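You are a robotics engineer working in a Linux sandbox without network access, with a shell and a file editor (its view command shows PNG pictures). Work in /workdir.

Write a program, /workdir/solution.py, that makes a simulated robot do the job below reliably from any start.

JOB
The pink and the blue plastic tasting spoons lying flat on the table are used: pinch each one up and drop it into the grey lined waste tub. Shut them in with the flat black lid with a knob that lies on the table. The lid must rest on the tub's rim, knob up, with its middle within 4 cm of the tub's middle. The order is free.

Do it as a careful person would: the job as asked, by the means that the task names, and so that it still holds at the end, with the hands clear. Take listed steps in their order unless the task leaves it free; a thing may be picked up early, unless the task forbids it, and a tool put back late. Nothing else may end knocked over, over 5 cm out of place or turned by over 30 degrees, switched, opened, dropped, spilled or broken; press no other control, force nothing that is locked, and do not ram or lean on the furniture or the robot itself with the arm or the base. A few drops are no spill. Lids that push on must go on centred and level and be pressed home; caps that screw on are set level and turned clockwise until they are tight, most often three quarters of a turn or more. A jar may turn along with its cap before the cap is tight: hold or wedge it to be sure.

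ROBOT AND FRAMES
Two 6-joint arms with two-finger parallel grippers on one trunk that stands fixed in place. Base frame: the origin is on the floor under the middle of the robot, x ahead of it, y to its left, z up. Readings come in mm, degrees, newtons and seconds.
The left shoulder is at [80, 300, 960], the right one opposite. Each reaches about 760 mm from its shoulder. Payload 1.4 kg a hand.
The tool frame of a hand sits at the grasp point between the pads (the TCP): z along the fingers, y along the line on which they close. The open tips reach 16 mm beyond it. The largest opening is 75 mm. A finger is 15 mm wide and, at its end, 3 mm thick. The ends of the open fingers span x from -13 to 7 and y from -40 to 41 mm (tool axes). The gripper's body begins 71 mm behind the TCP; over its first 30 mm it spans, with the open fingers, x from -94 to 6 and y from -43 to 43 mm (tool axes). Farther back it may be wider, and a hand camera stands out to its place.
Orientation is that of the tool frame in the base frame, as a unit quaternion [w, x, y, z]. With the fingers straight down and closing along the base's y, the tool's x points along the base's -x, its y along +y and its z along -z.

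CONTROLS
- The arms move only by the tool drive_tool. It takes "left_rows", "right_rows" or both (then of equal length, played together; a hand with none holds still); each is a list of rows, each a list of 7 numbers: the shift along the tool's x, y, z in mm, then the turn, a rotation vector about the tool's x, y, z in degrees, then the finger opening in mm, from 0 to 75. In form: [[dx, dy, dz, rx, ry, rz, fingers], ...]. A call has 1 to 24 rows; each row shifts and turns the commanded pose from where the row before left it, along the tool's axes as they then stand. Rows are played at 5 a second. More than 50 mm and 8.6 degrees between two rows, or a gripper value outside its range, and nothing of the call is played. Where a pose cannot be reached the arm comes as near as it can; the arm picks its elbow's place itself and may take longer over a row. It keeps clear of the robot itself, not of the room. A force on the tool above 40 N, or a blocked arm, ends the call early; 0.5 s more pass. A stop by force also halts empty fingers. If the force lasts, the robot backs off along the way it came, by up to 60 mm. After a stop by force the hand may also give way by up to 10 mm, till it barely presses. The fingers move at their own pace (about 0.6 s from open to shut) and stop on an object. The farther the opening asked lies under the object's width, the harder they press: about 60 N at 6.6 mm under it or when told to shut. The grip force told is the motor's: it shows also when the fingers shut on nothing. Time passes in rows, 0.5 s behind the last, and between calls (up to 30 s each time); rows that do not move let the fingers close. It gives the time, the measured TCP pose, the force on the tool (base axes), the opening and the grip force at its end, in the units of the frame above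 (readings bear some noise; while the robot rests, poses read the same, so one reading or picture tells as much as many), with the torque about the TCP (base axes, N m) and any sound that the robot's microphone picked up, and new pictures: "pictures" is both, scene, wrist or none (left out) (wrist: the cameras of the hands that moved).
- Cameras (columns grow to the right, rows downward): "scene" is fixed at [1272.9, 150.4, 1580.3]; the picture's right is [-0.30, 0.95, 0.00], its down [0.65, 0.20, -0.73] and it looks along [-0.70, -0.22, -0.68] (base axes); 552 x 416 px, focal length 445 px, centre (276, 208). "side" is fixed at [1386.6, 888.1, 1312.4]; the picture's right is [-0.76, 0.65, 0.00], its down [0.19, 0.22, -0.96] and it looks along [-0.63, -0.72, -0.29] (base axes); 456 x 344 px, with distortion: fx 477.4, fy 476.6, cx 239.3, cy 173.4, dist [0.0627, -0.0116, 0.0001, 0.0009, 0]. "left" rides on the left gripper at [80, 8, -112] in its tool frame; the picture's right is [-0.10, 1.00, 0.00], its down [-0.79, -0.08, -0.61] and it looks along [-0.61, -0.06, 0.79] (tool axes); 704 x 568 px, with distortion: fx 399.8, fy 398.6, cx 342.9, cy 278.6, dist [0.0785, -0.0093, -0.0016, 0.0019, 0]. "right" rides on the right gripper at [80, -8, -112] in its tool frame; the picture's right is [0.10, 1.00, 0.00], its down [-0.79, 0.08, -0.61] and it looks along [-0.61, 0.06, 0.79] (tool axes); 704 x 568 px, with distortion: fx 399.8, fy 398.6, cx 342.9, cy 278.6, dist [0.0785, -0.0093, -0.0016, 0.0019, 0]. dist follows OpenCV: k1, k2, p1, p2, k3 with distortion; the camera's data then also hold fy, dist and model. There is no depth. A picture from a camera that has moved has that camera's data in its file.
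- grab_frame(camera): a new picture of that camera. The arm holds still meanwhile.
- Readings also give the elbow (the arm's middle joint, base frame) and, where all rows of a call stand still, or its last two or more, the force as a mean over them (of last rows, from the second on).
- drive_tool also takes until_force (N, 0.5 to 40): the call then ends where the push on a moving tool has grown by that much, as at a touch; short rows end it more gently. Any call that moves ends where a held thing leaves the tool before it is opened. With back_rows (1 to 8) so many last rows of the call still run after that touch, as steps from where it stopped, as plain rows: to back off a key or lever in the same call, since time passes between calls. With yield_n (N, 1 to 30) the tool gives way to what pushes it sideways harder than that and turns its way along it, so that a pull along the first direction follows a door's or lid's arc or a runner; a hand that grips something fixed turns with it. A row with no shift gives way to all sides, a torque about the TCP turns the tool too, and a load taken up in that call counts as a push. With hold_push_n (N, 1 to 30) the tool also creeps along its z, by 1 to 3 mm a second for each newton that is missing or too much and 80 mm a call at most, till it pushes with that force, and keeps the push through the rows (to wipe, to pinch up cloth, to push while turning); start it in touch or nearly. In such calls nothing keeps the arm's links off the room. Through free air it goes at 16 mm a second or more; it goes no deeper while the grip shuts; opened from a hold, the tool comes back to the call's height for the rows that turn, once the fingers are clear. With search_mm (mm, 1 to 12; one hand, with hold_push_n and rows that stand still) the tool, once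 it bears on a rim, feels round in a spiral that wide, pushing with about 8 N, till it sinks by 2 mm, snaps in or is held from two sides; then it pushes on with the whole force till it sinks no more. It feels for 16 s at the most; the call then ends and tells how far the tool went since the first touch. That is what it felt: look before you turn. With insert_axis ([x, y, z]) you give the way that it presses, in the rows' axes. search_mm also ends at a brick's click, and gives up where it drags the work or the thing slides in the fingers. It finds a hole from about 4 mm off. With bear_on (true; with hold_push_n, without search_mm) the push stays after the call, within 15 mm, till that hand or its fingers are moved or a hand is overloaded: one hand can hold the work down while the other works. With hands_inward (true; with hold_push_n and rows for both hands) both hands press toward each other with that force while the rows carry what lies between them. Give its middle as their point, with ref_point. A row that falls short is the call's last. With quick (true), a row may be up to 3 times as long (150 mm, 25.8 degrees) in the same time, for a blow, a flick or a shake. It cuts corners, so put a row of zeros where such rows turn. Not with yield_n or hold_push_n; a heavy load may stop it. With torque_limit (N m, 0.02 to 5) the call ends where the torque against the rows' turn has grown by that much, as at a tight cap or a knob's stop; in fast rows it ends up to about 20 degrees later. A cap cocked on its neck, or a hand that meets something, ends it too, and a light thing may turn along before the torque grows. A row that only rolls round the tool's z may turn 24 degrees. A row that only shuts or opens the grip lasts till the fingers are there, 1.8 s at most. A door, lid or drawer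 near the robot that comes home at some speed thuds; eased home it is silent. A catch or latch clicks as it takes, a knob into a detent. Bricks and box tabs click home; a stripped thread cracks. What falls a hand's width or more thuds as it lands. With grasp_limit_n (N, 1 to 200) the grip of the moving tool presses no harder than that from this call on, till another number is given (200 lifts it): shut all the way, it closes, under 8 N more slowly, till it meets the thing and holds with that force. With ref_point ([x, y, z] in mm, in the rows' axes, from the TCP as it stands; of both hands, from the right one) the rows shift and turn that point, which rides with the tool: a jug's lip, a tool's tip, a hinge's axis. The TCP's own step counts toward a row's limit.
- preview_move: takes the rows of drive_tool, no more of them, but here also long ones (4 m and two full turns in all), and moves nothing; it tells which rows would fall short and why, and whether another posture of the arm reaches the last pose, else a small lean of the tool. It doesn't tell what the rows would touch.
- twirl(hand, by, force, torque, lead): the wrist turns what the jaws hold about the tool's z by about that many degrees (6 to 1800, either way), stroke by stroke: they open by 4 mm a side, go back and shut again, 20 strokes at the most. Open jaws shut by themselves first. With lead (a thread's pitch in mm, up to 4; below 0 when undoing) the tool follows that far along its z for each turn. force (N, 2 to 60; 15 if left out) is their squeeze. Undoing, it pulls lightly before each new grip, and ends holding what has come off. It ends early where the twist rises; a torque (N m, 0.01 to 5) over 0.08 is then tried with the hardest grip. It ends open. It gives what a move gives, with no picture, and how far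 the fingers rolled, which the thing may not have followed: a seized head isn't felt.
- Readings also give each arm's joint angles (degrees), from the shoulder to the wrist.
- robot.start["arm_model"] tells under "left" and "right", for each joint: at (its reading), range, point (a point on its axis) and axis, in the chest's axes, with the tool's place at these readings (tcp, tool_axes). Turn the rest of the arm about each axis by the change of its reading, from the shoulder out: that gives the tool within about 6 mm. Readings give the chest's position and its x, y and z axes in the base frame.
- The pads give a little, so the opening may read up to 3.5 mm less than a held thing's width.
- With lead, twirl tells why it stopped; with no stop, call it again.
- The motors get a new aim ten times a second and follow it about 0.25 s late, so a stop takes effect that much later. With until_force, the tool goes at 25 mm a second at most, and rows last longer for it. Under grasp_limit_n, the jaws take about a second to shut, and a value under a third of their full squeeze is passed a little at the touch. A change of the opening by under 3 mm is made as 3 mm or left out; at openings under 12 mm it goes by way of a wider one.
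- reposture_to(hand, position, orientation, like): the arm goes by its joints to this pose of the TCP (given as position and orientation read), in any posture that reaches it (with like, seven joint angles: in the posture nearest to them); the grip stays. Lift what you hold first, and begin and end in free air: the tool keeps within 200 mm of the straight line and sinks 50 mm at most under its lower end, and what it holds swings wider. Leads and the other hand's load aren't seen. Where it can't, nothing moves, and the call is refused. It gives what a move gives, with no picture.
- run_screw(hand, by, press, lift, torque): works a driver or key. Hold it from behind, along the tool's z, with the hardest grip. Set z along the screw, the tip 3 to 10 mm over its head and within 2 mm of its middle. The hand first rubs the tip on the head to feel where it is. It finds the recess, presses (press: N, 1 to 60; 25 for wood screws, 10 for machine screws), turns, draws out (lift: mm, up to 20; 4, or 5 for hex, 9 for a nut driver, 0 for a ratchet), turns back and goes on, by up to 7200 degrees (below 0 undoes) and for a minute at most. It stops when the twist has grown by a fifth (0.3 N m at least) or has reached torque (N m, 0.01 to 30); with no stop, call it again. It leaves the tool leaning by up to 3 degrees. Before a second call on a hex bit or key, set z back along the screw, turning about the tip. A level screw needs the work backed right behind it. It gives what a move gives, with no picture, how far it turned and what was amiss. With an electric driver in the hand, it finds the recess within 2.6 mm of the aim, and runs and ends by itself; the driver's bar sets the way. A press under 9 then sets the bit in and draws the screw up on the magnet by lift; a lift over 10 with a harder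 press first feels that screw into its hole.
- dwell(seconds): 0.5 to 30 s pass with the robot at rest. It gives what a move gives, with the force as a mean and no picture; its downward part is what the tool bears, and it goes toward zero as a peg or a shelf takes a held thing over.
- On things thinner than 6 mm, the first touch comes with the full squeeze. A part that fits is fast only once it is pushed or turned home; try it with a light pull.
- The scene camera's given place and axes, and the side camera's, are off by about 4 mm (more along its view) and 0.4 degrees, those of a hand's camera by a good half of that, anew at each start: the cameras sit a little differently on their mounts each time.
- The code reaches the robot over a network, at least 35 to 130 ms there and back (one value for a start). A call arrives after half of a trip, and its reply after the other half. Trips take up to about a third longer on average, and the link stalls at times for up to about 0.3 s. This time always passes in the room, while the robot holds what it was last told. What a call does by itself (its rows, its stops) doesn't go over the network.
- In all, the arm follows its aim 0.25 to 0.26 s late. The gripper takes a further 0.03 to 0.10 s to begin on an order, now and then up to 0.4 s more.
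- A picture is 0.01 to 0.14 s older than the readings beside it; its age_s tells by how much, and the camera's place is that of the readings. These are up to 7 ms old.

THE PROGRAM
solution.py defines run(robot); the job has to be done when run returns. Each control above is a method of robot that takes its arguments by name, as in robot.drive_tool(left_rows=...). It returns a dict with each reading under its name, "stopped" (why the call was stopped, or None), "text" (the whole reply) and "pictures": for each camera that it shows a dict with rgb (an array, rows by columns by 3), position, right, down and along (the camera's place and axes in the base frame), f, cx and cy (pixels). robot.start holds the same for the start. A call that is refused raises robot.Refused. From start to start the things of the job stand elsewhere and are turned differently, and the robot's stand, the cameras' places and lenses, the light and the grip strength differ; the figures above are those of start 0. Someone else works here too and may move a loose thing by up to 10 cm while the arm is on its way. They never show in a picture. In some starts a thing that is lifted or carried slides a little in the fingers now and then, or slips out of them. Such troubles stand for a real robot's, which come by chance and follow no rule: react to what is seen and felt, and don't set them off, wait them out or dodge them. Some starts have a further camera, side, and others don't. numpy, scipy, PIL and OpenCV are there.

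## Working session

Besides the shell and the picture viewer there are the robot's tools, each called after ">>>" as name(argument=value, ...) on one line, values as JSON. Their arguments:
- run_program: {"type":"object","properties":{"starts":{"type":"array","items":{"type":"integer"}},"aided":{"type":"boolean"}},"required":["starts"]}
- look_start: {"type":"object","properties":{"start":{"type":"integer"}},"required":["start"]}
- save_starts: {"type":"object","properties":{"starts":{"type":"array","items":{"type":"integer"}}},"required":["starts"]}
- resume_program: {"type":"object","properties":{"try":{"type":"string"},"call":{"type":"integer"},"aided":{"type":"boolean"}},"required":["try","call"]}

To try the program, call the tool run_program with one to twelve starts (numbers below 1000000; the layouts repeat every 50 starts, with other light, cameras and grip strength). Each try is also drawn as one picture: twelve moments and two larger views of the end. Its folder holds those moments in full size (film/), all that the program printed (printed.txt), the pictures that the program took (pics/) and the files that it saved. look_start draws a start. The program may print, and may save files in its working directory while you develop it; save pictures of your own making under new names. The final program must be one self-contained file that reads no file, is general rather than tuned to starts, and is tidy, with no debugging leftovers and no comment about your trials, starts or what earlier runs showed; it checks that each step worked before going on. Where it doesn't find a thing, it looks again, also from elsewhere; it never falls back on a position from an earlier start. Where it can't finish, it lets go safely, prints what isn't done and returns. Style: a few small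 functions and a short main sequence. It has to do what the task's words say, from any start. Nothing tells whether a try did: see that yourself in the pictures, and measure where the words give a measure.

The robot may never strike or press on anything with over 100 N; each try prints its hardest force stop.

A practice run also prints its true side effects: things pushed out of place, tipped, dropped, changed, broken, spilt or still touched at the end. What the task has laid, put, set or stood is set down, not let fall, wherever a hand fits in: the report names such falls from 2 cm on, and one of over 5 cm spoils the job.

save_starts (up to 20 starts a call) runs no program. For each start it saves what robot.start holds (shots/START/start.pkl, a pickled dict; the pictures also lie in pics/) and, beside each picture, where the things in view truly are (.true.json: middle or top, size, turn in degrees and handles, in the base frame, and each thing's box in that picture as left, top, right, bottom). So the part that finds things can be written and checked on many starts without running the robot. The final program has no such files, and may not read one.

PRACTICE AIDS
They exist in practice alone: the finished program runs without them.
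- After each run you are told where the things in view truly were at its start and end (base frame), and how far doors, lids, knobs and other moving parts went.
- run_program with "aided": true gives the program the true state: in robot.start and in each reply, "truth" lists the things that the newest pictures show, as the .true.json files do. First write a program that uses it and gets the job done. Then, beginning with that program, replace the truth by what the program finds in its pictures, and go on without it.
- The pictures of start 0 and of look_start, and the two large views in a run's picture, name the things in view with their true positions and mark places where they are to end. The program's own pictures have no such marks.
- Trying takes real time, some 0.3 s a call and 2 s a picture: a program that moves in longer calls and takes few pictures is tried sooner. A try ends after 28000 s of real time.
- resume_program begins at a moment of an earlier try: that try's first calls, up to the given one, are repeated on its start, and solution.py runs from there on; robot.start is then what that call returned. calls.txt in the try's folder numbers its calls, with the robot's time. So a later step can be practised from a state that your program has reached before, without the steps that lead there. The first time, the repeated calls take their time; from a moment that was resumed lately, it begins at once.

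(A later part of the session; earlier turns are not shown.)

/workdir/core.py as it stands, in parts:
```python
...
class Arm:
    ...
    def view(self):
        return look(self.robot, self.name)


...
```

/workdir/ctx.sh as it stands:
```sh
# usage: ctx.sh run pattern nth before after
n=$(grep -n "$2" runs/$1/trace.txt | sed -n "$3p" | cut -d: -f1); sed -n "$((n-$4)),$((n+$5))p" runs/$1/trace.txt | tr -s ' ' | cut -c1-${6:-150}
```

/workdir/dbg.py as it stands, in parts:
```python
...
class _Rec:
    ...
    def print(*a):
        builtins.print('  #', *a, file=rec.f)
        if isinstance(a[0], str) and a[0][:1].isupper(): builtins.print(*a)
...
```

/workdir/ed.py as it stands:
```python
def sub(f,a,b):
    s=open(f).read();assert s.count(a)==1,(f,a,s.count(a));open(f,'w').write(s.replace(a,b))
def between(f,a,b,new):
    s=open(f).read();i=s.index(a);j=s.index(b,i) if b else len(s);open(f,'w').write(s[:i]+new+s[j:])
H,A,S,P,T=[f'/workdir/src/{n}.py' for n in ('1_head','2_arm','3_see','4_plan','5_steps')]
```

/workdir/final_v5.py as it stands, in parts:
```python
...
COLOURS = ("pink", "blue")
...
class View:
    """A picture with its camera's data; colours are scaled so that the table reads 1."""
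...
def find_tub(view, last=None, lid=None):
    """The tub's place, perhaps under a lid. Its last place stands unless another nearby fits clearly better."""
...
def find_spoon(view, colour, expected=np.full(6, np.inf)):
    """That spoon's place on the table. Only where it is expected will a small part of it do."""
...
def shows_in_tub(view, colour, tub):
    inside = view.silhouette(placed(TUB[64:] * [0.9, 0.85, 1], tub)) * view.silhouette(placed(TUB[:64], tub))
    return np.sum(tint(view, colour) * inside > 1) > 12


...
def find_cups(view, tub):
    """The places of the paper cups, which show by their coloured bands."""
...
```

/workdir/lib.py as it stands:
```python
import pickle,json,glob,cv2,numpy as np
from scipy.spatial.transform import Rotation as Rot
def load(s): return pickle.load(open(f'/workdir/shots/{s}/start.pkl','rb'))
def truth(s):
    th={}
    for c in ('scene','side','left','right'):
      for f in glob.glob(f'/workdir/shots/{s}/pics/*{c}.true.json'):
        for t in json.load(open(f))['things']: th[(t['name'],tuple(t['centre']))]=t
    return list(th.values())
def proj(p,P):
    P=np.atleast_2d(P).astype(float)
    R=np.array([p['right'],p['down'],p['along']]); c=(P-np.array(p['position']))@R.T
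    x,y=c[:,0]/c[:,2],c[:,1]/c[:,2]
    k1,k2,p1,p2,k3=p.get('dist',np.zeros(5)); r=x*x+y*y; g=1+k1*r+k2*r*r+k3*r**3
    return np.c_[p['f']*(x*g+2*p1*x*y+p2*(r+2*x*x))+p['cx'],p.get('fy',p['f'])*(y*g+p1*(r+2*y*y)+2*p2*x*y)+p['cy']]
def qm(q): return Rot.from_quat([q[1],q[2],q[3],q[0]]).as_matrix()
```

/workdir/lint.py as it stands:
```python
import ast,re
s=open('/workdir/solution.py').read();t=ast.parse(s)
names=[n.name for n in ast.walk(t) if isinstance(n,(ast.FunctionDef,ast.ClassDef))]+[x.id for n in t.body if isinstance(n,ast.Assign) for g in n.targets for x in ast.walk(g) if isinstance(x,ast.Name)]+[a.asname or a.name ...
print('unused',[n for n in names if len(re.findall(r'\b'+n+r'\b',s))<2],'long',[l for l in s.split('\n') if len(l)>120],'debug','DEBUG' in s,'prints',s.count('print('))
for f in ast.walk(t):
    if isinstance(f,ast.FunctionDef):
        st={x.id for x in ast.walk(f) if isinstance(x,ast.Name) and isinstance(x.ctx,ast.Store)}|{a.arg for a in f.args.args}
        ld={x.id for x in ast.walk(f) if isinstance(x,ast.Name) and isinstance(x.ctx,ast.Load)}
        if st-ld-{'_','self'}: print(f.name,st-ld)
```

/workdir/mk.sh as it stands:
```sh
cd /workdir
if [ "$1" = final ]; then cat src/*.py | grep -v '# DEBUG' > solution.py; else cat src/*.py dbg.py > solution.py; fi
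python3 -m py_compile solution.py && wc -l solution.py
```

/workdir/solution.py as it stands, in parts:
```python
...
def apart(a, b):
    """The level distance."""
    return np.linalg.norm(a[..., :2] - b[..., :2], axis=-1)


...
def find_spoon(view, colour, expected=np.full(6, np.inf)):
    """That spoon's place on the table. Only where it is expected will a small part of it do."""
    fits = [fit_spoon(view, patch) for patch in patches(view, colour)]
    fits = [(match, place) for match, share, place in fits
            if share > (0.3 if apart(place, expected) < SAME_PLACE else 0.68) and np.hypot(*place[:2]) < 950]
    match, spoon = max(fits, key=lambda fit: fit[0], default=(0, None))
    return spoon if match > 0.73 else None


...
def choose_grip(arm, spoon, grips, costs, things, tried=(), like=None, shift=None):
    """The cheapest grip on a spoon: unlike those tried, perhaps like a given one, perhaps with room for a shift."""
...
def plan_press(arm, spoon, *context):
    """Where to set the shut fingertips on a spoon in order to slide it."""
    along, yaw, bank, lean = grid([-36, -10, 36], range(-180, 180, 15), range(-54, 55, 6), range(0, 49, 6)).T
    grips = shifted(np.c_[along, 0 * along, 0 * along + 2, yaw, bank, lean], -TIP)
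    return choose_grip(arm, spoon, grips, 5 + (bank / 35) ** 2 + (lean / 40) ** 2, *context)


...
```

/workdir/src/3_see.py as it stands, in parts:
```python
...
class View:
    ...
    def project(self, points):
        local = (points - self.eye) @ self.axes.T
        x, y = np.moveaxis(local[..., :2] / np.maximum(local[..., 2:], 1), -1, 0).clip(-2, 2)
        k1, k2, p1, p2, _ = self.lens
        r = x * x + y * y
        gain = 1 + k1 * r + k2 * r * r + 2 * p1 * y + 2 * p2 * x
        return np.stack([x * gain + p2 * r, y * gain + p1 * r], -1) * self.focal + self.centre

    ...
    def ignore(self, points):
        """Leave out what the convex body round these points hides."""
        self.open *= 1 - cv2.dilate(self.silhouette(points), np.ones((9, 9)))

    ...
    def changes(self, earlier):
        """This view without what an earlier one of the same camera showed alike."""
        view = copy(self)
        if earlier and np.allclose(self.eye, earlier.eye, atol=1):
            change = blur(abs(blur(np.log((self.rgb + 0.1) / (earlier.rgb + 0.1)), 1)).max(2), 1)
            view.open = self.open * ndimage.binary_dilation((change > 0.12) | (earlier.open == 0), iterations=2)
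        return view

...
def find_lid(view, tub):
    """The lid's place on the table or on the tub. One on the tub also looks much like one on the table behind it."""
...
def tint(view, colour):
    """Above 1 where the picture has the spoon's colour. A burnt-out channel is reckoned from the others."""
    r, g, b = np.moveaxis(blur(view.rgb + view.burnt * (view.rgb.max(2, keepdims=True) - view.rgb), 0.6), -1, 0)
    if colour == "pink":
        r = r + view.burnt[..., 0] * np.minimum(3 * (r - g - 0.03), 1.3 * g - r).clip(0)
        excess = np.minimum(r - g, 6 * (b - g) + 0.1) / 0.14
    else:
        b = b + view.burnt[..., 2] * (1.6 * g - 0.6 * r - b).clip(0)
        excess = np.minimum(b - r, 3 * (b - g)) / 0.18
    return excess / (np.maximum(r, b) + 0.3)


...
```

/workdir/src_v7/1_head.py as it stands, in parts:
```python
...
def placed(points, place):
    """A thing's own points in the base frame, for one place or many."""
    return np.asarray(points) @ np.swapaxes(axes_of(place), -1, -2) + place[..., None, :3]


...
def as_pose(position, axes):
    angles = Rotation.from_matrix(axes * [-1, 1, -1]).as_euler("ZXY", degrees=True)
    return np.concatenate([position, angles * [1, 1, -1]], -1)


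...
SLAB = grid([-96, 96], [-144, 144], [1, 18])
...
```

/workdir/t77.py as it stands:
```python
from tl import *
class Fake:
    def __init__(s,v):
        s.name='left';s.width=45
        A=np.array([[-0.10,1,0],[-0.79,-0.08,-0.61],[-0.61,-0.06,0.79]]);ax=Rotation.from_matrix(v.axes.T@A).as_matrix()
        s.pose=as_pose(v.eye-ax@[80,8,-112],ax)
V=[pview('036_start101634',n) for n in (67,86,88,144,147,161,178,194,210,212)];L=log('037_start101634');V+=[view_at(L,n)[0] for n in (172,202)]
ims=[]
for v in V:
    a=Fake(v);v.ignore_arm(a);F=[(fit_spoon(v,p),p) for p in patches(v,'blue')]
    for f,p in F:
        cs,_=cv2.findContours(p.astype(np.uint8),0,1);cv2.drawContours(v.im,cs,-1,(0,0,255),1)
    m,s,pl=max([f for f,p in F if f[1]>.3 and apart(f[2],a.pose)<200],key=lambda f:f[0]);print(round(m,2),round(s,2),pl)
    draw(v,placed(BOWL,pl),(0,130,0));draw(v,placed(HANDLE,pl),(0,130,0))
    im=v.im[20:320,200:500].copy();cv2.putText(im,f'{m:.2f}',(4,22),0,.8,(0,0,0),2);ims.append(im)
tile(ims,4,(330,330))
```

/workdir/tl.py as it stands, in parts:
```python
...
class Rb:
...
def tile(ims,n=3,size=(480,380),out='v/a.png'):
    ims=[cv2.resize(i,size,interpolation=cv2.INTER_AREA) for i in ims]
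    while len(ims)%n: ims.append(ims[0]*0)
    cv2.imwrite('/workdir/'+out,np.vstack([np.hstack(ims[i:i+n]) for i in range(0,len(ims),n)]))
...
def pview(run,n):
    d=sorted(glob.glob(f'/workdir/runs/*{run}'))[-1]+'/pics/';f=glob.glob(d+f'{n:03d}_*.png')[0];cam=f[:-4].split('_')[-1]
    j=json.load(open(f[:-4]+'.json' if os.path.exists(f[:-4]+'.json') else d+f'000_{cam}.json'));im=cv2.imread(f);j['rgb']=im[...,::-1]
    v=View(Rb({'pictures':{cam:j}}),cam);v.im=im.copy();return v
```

View /workdir/v/a.png

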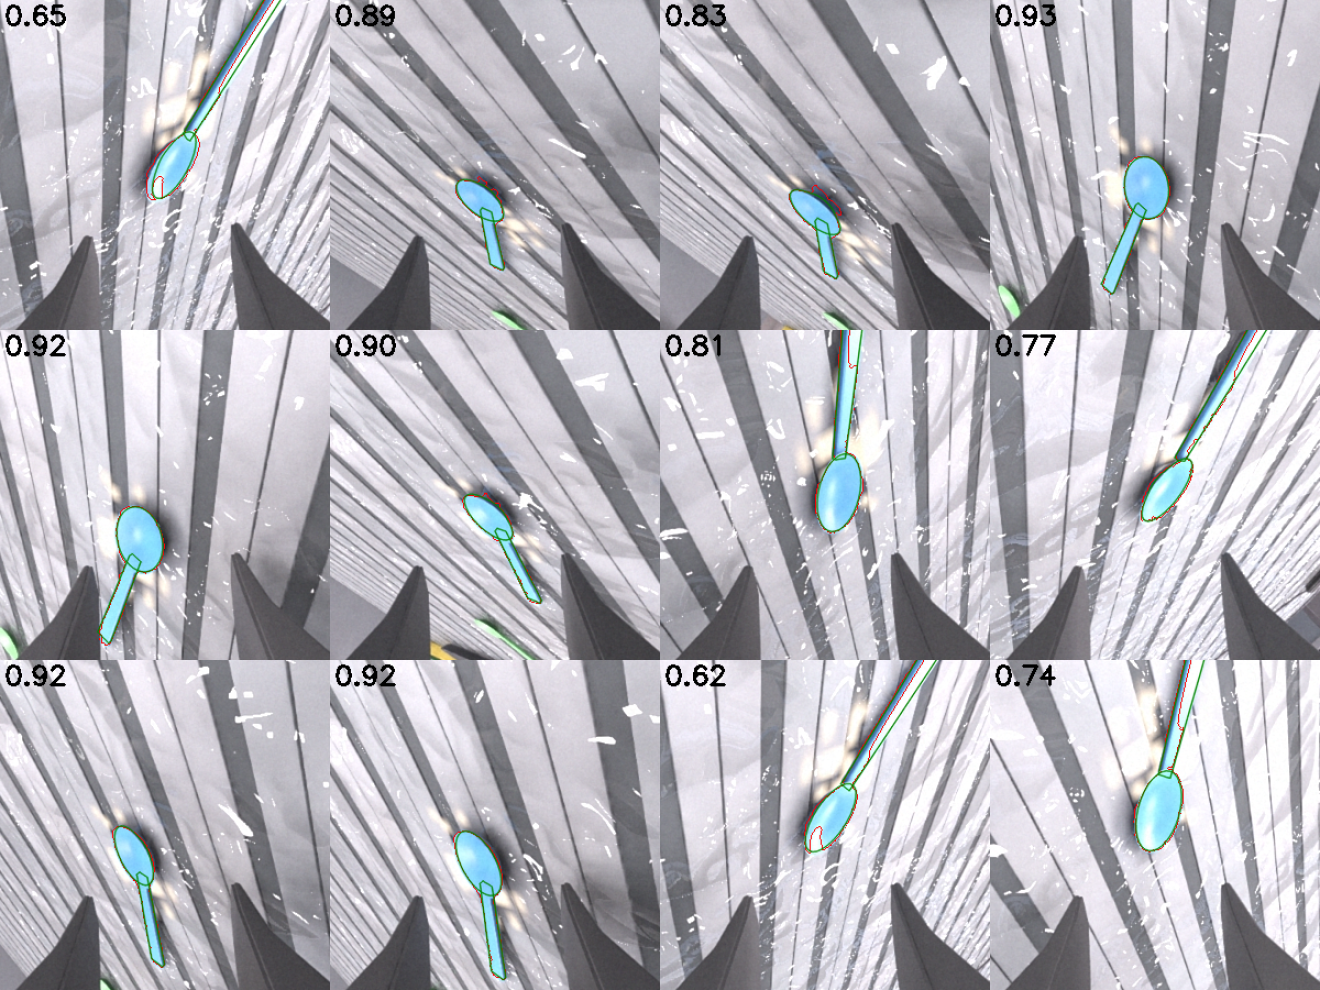

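```bash
cd /workdir; python3 - <<'E'
from ed import *
sub(S,"b = b + view.burnt[..., 2] * (1.6 * g - 0.6 * r - b).clip(0)","b = b + view.burnt[..., 2] * (g + (0.6 + view.burnt[..., 1]) * (g - r) - b).clip(0)")
E
python3 t77.py; cat > t78.py <<'E'
from tl import *
import multiprocessing as mp,builtins,types
P=builtins.print
old=types.ModuleType('old');exec(open('final_v5.py').read(),old.__dict__)
new=types.ModuleType('new');exec(''.join(l for f in sorted(glob.glob('src/*.py')) for l in open(f) if '# DEBUG' not in l),new.__dict__)
def mk(M,f,gain):
    cam=f[:-4].split('_')[-1];j=json.load(open(os.path.dirname(f)+f'/000_{cam}.json'));j['rgb']=(cv2.imread(f)[...,::-1]*gain).clip(0,255).astype(np.uint8)
    return M.View(Rb({'pictures':{cam:j}}),cam)
def job(r):
    f=sorted(glob.glob(r+'/pics/*_scene.png'))[1];tub=old.find_tub(mk(old,f,1.));out=[]
    side=glob.glob(r+'/pics/000_side.png')
    for gain in (1.,1.25):
      for M in (old,new):
        sp=[M.find_spoon(mk(M,f,gain),c) for c in COLOURS]
        out.append([sum(s is not None for s in sp),sum(M.shows_in_tub(mk(M,x,gain),c,tub) for c in COLOURS for x in [f]+side+glob.glob(r+'/pics/000_[lr]*.png')),len(M.find_cups(mk(M,f,gain),tub) or []),*np.ravel([np.zeros(2) if s is None else s[:2] for s in sp])])
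    return out
if __name__=='__main__':
    D={r.split('start')[1]:r for r in sorted(glob.glob('runs/02[23489]*')+glob.glob('runs/03[1236]*')) if len(glob.glob(r+'/pics/*_scene.png'))>2};R=list(D.values())
    X=np.array(mp.Pool(2).map(job,R));P(len(R));P(X[:,:,:3].sum(0))
    for r,x in zip(R,X):
        if abs(x[0,:3]-x[1,:3]).max()>0 or abs(x[0]-x[1]).max()>4 or x[3,1] or x[3,0]<x[2,0] or x[3,2]>x[0,2]: P(r,x[:,:3].astype(int).tolist())
E
time timeout 560 python3 t78.py
```

```text
0.72 0.9 [783.9 307.8 761.2 231.8   3.8  -1.2]
0.89 1.0 [784.  313.6 761.9 231.3   4.   -1.4]
0.83 1.0 [780.  315.3 763.1 231.2   3.8  -1. ]
0.93 1.0 [769.5 322.4 760.2 250.6   2.9  -0.7]
0.92 0.9 [768.5 325.8 759.9 250.2   3.6   0.5]
0.9 1.0 [771.8 323.3 760.7 251.2   2.5  -0.6]
0.85 0.76 [772.  315.8 758.2 250.5   3.3   0.8]
0.8 0.81 [772.6 317.6 759.9 249.4   3.3   0.9]
0.92 1.0 [771.9 324.7 759.9 251.1   2.6  -0.7]
0.92 1.0 [770.1 324.2 760.  250.8   2.6  -0.6]
0.68 0.89 [784.6 307.9 760.9 231.4   2.6  -0.8]
0.77 0.76 [782.5 309.7 760.7 231.    1.6  -0.3]
78
[[146.   0. 118.]
 [146.   0. 118.]
 [128.   0. 121.]
 [144.   0. 118.]]
runs/032_start380552 [[2, 0, 0], [2, 0, 0], [2, 0, 0], [1, 0, 0]]
real	4m40.440s
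user	8m40.589s
sys	0m11.506s
```

```bash
cd /workdir; cat > t79.py <<'E'
from tl import *
import builtins
P=builtins.print;find_tub.__globals__['print']=lambda *a:None
class Fake:
    def __init__(s,v):
        s.name='left';s.width=45
        A=np.array([[-0.10,1,0],[-0.79,-0.08,-0.61],[-0.61,-0.06,0.79]]);ax=Rotation.from_matrix(v.axes.T@A).as_matrix()
        s.pose=as_pose(v.eye-ax@[80,8,-112],ax)
R='036_start101634'
for n in (88,229): P(n,Fake(pview(R,n)).pose)
for n in (80,140,222,278): P(n,find_spoon(pview(R,n),'blue'))
for R,c,a,b in (('036_start84399','pink',13,28),('036_start64289','pink',16,34),('033_start957789','pink',14,34),('033_start163127','blue',56,71)):
    P(R,find_spoon(pview(R,a),c),find_spoon(pview(R,b),c))
R='036_start885378';tub=find_tub(pview(R,102));lid=find_lid(pview(R,104),tub);back=pview(R,106);back.ignore(placed(SLAB*1.1,lid));P('tub',tub,'lid',lid)
for n in (146,197,210,251): P(n,find_lid(pview(R,n).changes(back),tub))
ims=[pview(R,n).im for n in (177,197,207,219)]+[pview('036_start101634',229).im]
v=pview('036_start687354',142);c=v.project(np.array([533,109,800.]));ims.append(cv2.resize(cv2.getRectSubPix(v.im,(150,120),tuple(map(float,c))),(480,380),interpolation=cv2.INTER_CUBIC))
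tile(ims)
E
python3 t79.py; sh ctx.sh 037_start885378 "# held" 1 5 16 120
```

```text
88 [717.2 275.6 792.4  50.3 -40.2  37.4]
229 [720.  282.9 793.7  55.6 -40.1  31.1]
80 [ 787.5  305.   749.8 -130.7    0.     0. ]
140 [ 774.3  314.8  749.8 -109.9    0.     0. ]
222 [ 774.5  315.1  749.8 -109.9    0.     0. ]
278 [ 768.   319.3  749.8 -101.1    0.     0. ]
036_start84399 [309.3   9.1 749.9 349.   -0.    0. ] [377.1 -62.7 749.9 356.1  -0.    0. ]
036_start64289 [340.8 127.  749.9  60.9  -0.   -0. ] [291.9 181.5 749.9  12.3  -0.    0. ]
033_start957789 [349.3 149.9 749.8  61.   -0.    0. ] [263.2 118.2 749.9  58.2  -0.    0. ]
033_start163127 [388.2 171.9 749.8 139.5  -0.   -0. ] [409.1 241.4 749.8 164.4  -0.   -0. ]
tub [511.5  90.  750.   46.2   0.    0. ] lid [ 686.5 -200.1  750.    34.1    0.     0. ]
146 [ 631.1 -236.9  750.    36.4    0.     0. ]
197 [489.6  60.2 859.  135.2   0.    0. ]
210 [489.5  60.3 859.  135.2   0.    0. ]
251 [506.3  88.2 859.  136.7   0.    0. ]
153 t=248 r n=24 [596. 20.2 953.8 27.8 0.4 48.4] w=31.7 g=60 F=[-1.6, -1.0, -2.6] 
154 t=250 r n=8 [575.8 82.7 948.2 45.9 2.2 48.3] w=31.7 g=60 F=[-8.1, -6.3, -4.0] 
155 grab_frame scene TRUE r lid [569.0, 91.0, 913.0] 135.0 4;
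 # lid [574.6 92.7 910.4 135.1 0. 0. ] 0.57 [12.1 7.3]
 # tub [570.3 100.2 750. 47.7 0. 0. ] 0.21 [0.2]
 # held [-14.1 3.3 0. 0.1 0. 0. ]
156 t=252 r n=4 [574.4 85.2 930.7 46.4 2.5 49.1] w=31.7 g=60 F=[8.6, 5.1, -0.4] 
157 t=253 r n=5 [574.4 88.6 924.5 46.9 2.6 50.9] w=31.7 g=60 F=[-1.4, -1.0, -1.7] 
158 t=255 r n=5 [572.4 87.9 925.6 46.7 2.8 50.3] w=31.7 g=60 F=[10.9, 6.5, 1.9] 
159 t=256 r n=4 [572. 87.8 924.4 46.6 2.6 50. ] w=31.7 g=60 F=[-9.0, -6.1, -1.1] 
160 t=258 r n=4 [572.1 88. 923.4 46.5 2.6 50. ] w=31.7 g=60 F=[-0.9, -1.4, 2.7] 
161 t=259 r n=5 [571.6 86.8 916.4 46.7 2. 50.3] w=31.7 g=60 F=[4.4, 2.3, 5.4] 
162 t=261 r n=4 [571.1 86.9 916.2 46.7 1.6 50.5] w=31.7 g=61 F=[7.3, 4.2, 7.7] 
163 t=262 r n=3 [565.8 83.7 906.7 46.7 2.1 48.7] w=74.8 g=0 F=[0.1, 0.0, 6.1] 
164 t=263 r n=3 [565.9 83.2 907.1 46.6 2.2 48.3] w=75.0 g=0 F=[-3.5, -2.8, 1.9] 
165 t=265 r n=3 [565.2 82. 907.8 46.7 2.2 47.6] w=75.0 g=0 F=[-3.6, -2.6, 2.4] 
166 t=266 r n=3 [562.4 80.2 908.4 46.6 2.4 46.4] w=75.0 g=0 F=[-4.9, -3.5, -0.7] 
167 t=267 r n=3 [559.4 77.7 908.4 46.5 2.6 45.3] w=75.0 g=0 F=[-8.4, -5.0, -2.6] 
168 t=268 r n=3 [554.9 75.9 908.9 46.4 2.9 43.6] w=75.0 g=0 F=[-5.4, -3.5, -1.4] 
169 t=269 r n=3 [556. 76.2 916.4 46.4 3. 43.6] w=75.0 g=0 F=[-7.4, -4.3, -1.5] 
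170 t=271 r n=7 [543.3 61.3 947.8 46. 3.1 42.9] w=75.0 g=0 F=[7.1, 5.3, 1.2] 
171 t=277 r n=24 [ 312.4 -561.6 963.1 -44.9 0.3 9.8] w=75.0 g=0 F=[-1.3, 3.0, -2.5] 
```

View /workdir/v/a.png

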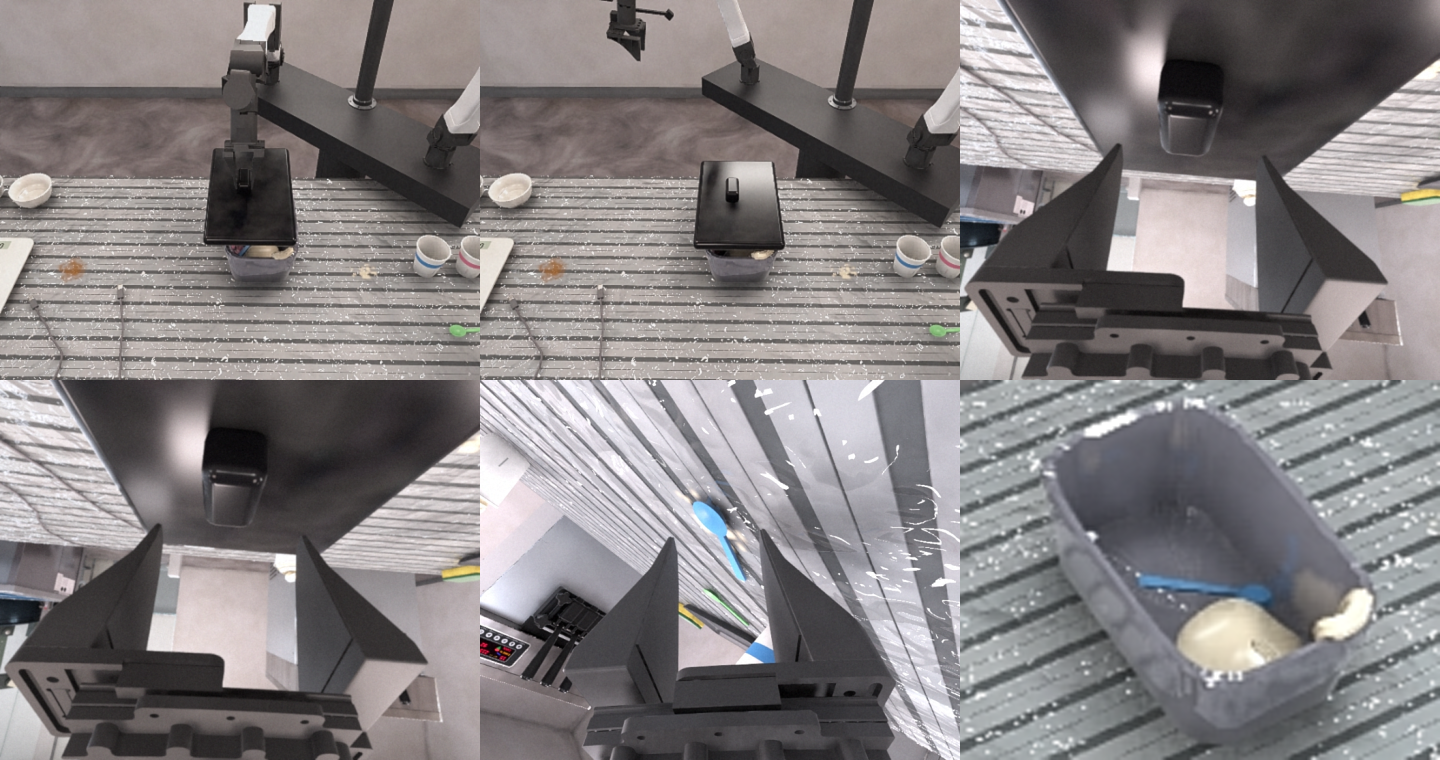

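```bash
cd /workdir; python3 - <<'E'
from ed import *
sub(P,'''    """Where to set the shut fingertips on a spoon in order to slide it."""''','''    """Where to set the shut fingertips on a spoon in order to slide it. Tips that both bank and lean slip off."""''')
sub(P,'''    return choose_grip(arm, spoon, grips, 5 + (bank / 35) ** 2 + (lean / 40) ** 2, *context)''','''    costs = 5 + (bank / 35) ** 2 + (lean / 40) ** 2 + (bank * lean / 600) ** 2
    return choose_grip(arm, spoon, grips, costs, *context)''')
sub(S,'''Only where it is expected will a small part of it do."""''','''Only where it is expected will a small part of it or a poorer match do."""''')
sub(S,'''    fits = [(match, place) for match, share, place in fits
''','''    fits = [(match + 0.1 * (apart(place, expected) < 15), place) for match, share, place in fits
''')
E
sh mk.sh final; python3 lint.py; cp solution.py final_v6.py; diff final_v5.py final_v6.py; sh mk.sh
```

```text
978 solution.py
unused ['run'] long [] debug False prints 3
336a337
>         self.burnt = np.clip((rgb - 246) / 7, 0, 1)
532,534c533,540
<     """Above 1 where the picture has the spoon's colour."""
<     r, g, b = np.moveaxis(blur(view.rgb, 0.6), -1, 0)
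<     excess = np.minimum(r - g, 6 * (b - g) + 0.1) / 0.14 if colour == "pink" else np.minimum(b - r, 3 * (b - g)) / 0.18
---
>     """Above 1 where the picture has the spoon's colour. A burnt-out channel is reckoned from the others."""
>     r, g, b = np.moveaxis(blur(view.rgb + view.burnt * (view.rgb.max(2, keepdims=True) - view.rgb), 0.6), -1, 0)
>     if colour == "pink":
>         r = r + view.burnt[..., 0] * np.minimum(3 * (r - g - 0.03), 1.3 * g - r).clip(0)
>         excess = np.minimum(r - g, 6 * (b - g) + 0.1) / 0.14
>     else:
>         b = b + view.burnt[..., 2] * (g + (0.6 + view.burnt[..., 1]) * (g - r) - b).clip(0)
>         excess = np.minimum(b - r, 3 * (b - g)) / 0.18
572c578
<     """That spoon's place on the table. Only where it is expected will a small part of it do."""
---
>     """That spoon's place on the table. Only where it is expected will a small part of it or a poorer match do."""
574c580
<     fits = [(match, place) for match, share, place in fits
---
>     fits = [(match + 0.1 * (apart(place, expected) < 15), place) for match, share, place in fits
680c686
<     """Where to set the shut fingertips on a spoon in order to slide it."""
---
>     """Where to set the shut fingertips on a spoon in order to slide it. Tips that both bank and lean slip off."""
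683c689,690
<     return choose_grip(arm, spoon, grips, 5 + (bank / 35) ** 2 + (lean / 40) ** 2, *context)
---
>     costs = 5 + (bank / 35) ** 2 + (lean / 40) ** 2 + (bank * lean / 600) ** 2
>     return choose_grip(arm, spoon, grips, costs, *context)
1034 solution.py
```

>>> run_program(starts=[101634,292534], aided=true)

```text
start 101634: the program ran to its end; ended at 367 s after 234 calls; force stops 0; side effects: none; picture: runs/042_start101634/film.png
truly, at the start (base frame, mm): tasting spoon middle [516.0, 229.0, 752.0], turned -14.0 degrees; lined waste tub middle [543.0, 41.0, 810.0], turned 0.0 degrees; tasting spoon middle [783.0, 312.0, 752.0], turned -131.0 degrees; chocolate hopper lid middle [597.0, -306.0, 774.0], turned -171.0 degrees; sundae bowl middle [540.0, -570.0, 773.0], turned -90.0 degrees; blue striped paper cup middle [755.0, 440.0, 786.0], turned 60.0 degrees; pink striped paper cup middle [755.0, 540.0, 786.0], turned 10.0 degrees; sundae bowl middle [540.0, -705.0, 773.0], turned -90.0 degrees
truly, at the end (base frame, mm): lined waste tub middle [543.0, 41.0, 810.0], turned 0.0 degrees; tasting spoon middle [520.0, 39.0, 759.0], turned 64.0 degrees; chocolate hopper lid middle [540.0, 54.0, 884.0], turned -89.0 degrees; sundae bowl middle [540.0, -570.0, 773.0], turned -90.0 degrees; sundae bowl middle [540.0, -705.0, 773.0], turned -90.0 degrees; measuring jug middle [570.0, -910.0, 822.0], turned -70.0 degrees
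truly, parts that move: kitchen scale tare button slides from 0 (shut) to 2 (open) mm: -0 at the start, -0 to -0 on the way, -0 at the end
Pinch pink left [-10.   0.   0.   4.] 6.4
Slide blue left [36. 30. 42.  0.] [-180.  -20.]
Pinch blue left [-10. 180.   0.  20.] 6.5
Drag [8. 3.] [  39.3  -14.9   34.3 -189.5    0.     8. ] [-60.   0.]
Carry right 2 [90.  0. 44.] 0
Knob right 31.6 [ 1.4  3.2 -0.3] 0.93
Done: both spoons are in the tub and the lid is on it.
calls 235

start 292534: the program ran to its end; ended at 343 s after 208 calls; force stops 0; side effects: none; picture: runs/042_start292534/film.png
truly, at the start (base frame, mm): tasting spoon middle [516.0, 229.0, 752.0], turned -14.0 degrees; lined waste tub middle [543.0, 41.0, 810.0], turned 0.0 degrees; tasting spoon middle [783.0, 312.0, 752.0], turned -131.0 degrees; chocolate hopper lid middle [597.0, -306.0, 774.0], turned -171.0 degrees; sundae bowl middle [540.0, -570.0, 773.0], turned -90.0 degrees; blue striped paper cup middle [755.0, 440.0, 786.0], turned 60.0 degrees; pink striped paper cup middle [755.0, 540.0, 786.0], turned 10.0 degrees; sundae bowl middle [540.0, -705.0, 773.0], turned -90.0 degrees
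truly, at the end (base frame, mm): tasting spoon middle [493.0, 74.0, 756.0], turned 6.0 degrees; lined waste tub middle [543.0, 41.0, 810.0], turned 0.0 degrees; tasting spoon middle [541.0, 43.0, 765.0], turned -173.0 degrees; chocolate hopper lid middle [543.0, 57.0, 884.0], turned -89.0 degrees; sundae bowl middle [540.0, -570.0, 773.0], turned -90.0 degrees; sundae bowl middle [540.0, -705.0, 773.0], turned -90.0 degrees
truly, parts that move: kitchen scale tare button slides from 0 (shut) to 2 (open) mm: -0 at the start, -0 to -0 on the way, -0 at the end
Pinch pink left [-10.   0.   0.   4.] 6.3
Slide blue left [36. 30. 42.  0.] [-180.  -20.]
Pinch blue left [-10. 180.   0.  20.] 6.7
Drag [8. 3.] [  39.3   -4.9   34.3 -191.1    0.     8. ] [-40. -20.]
Carry right 2 [90.  0. 44.] 0
Knob right 31.8 [-0.8 -0.4 -1.6] 0.92
Done: both spoons are in the tub and the lid is on it.
calls 209
```

```bash
cd /workdir; sh mk.sh final; cmp solution.py final_v6.py && echo same; cat > draw_starts.py <<'E'
import random,glob
used={int(r.split('start')[1].split('_')[0]) for r in glob.glob('/workdir/runs/*start*')}
out=[]
while len(out)<24:
    s=random.SystemRandom().randrange(1000,1000000)
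    if s not in used and s%50 not in [o%50 for o in out]: out.append(s)
print(out[:12]);print(out[12:])
E
python3 draw_starts.py
```

```text
978 solution.py
same
[201187, 300727, 953703, 991250, 162157, 163639, 819528, 821480, 654408, 990729, 407367, 983790]
[802776, 516438, 640669, 329321, 231610, 12223, 230132, 953106, 548454, 485464, 335559, 669197]
```

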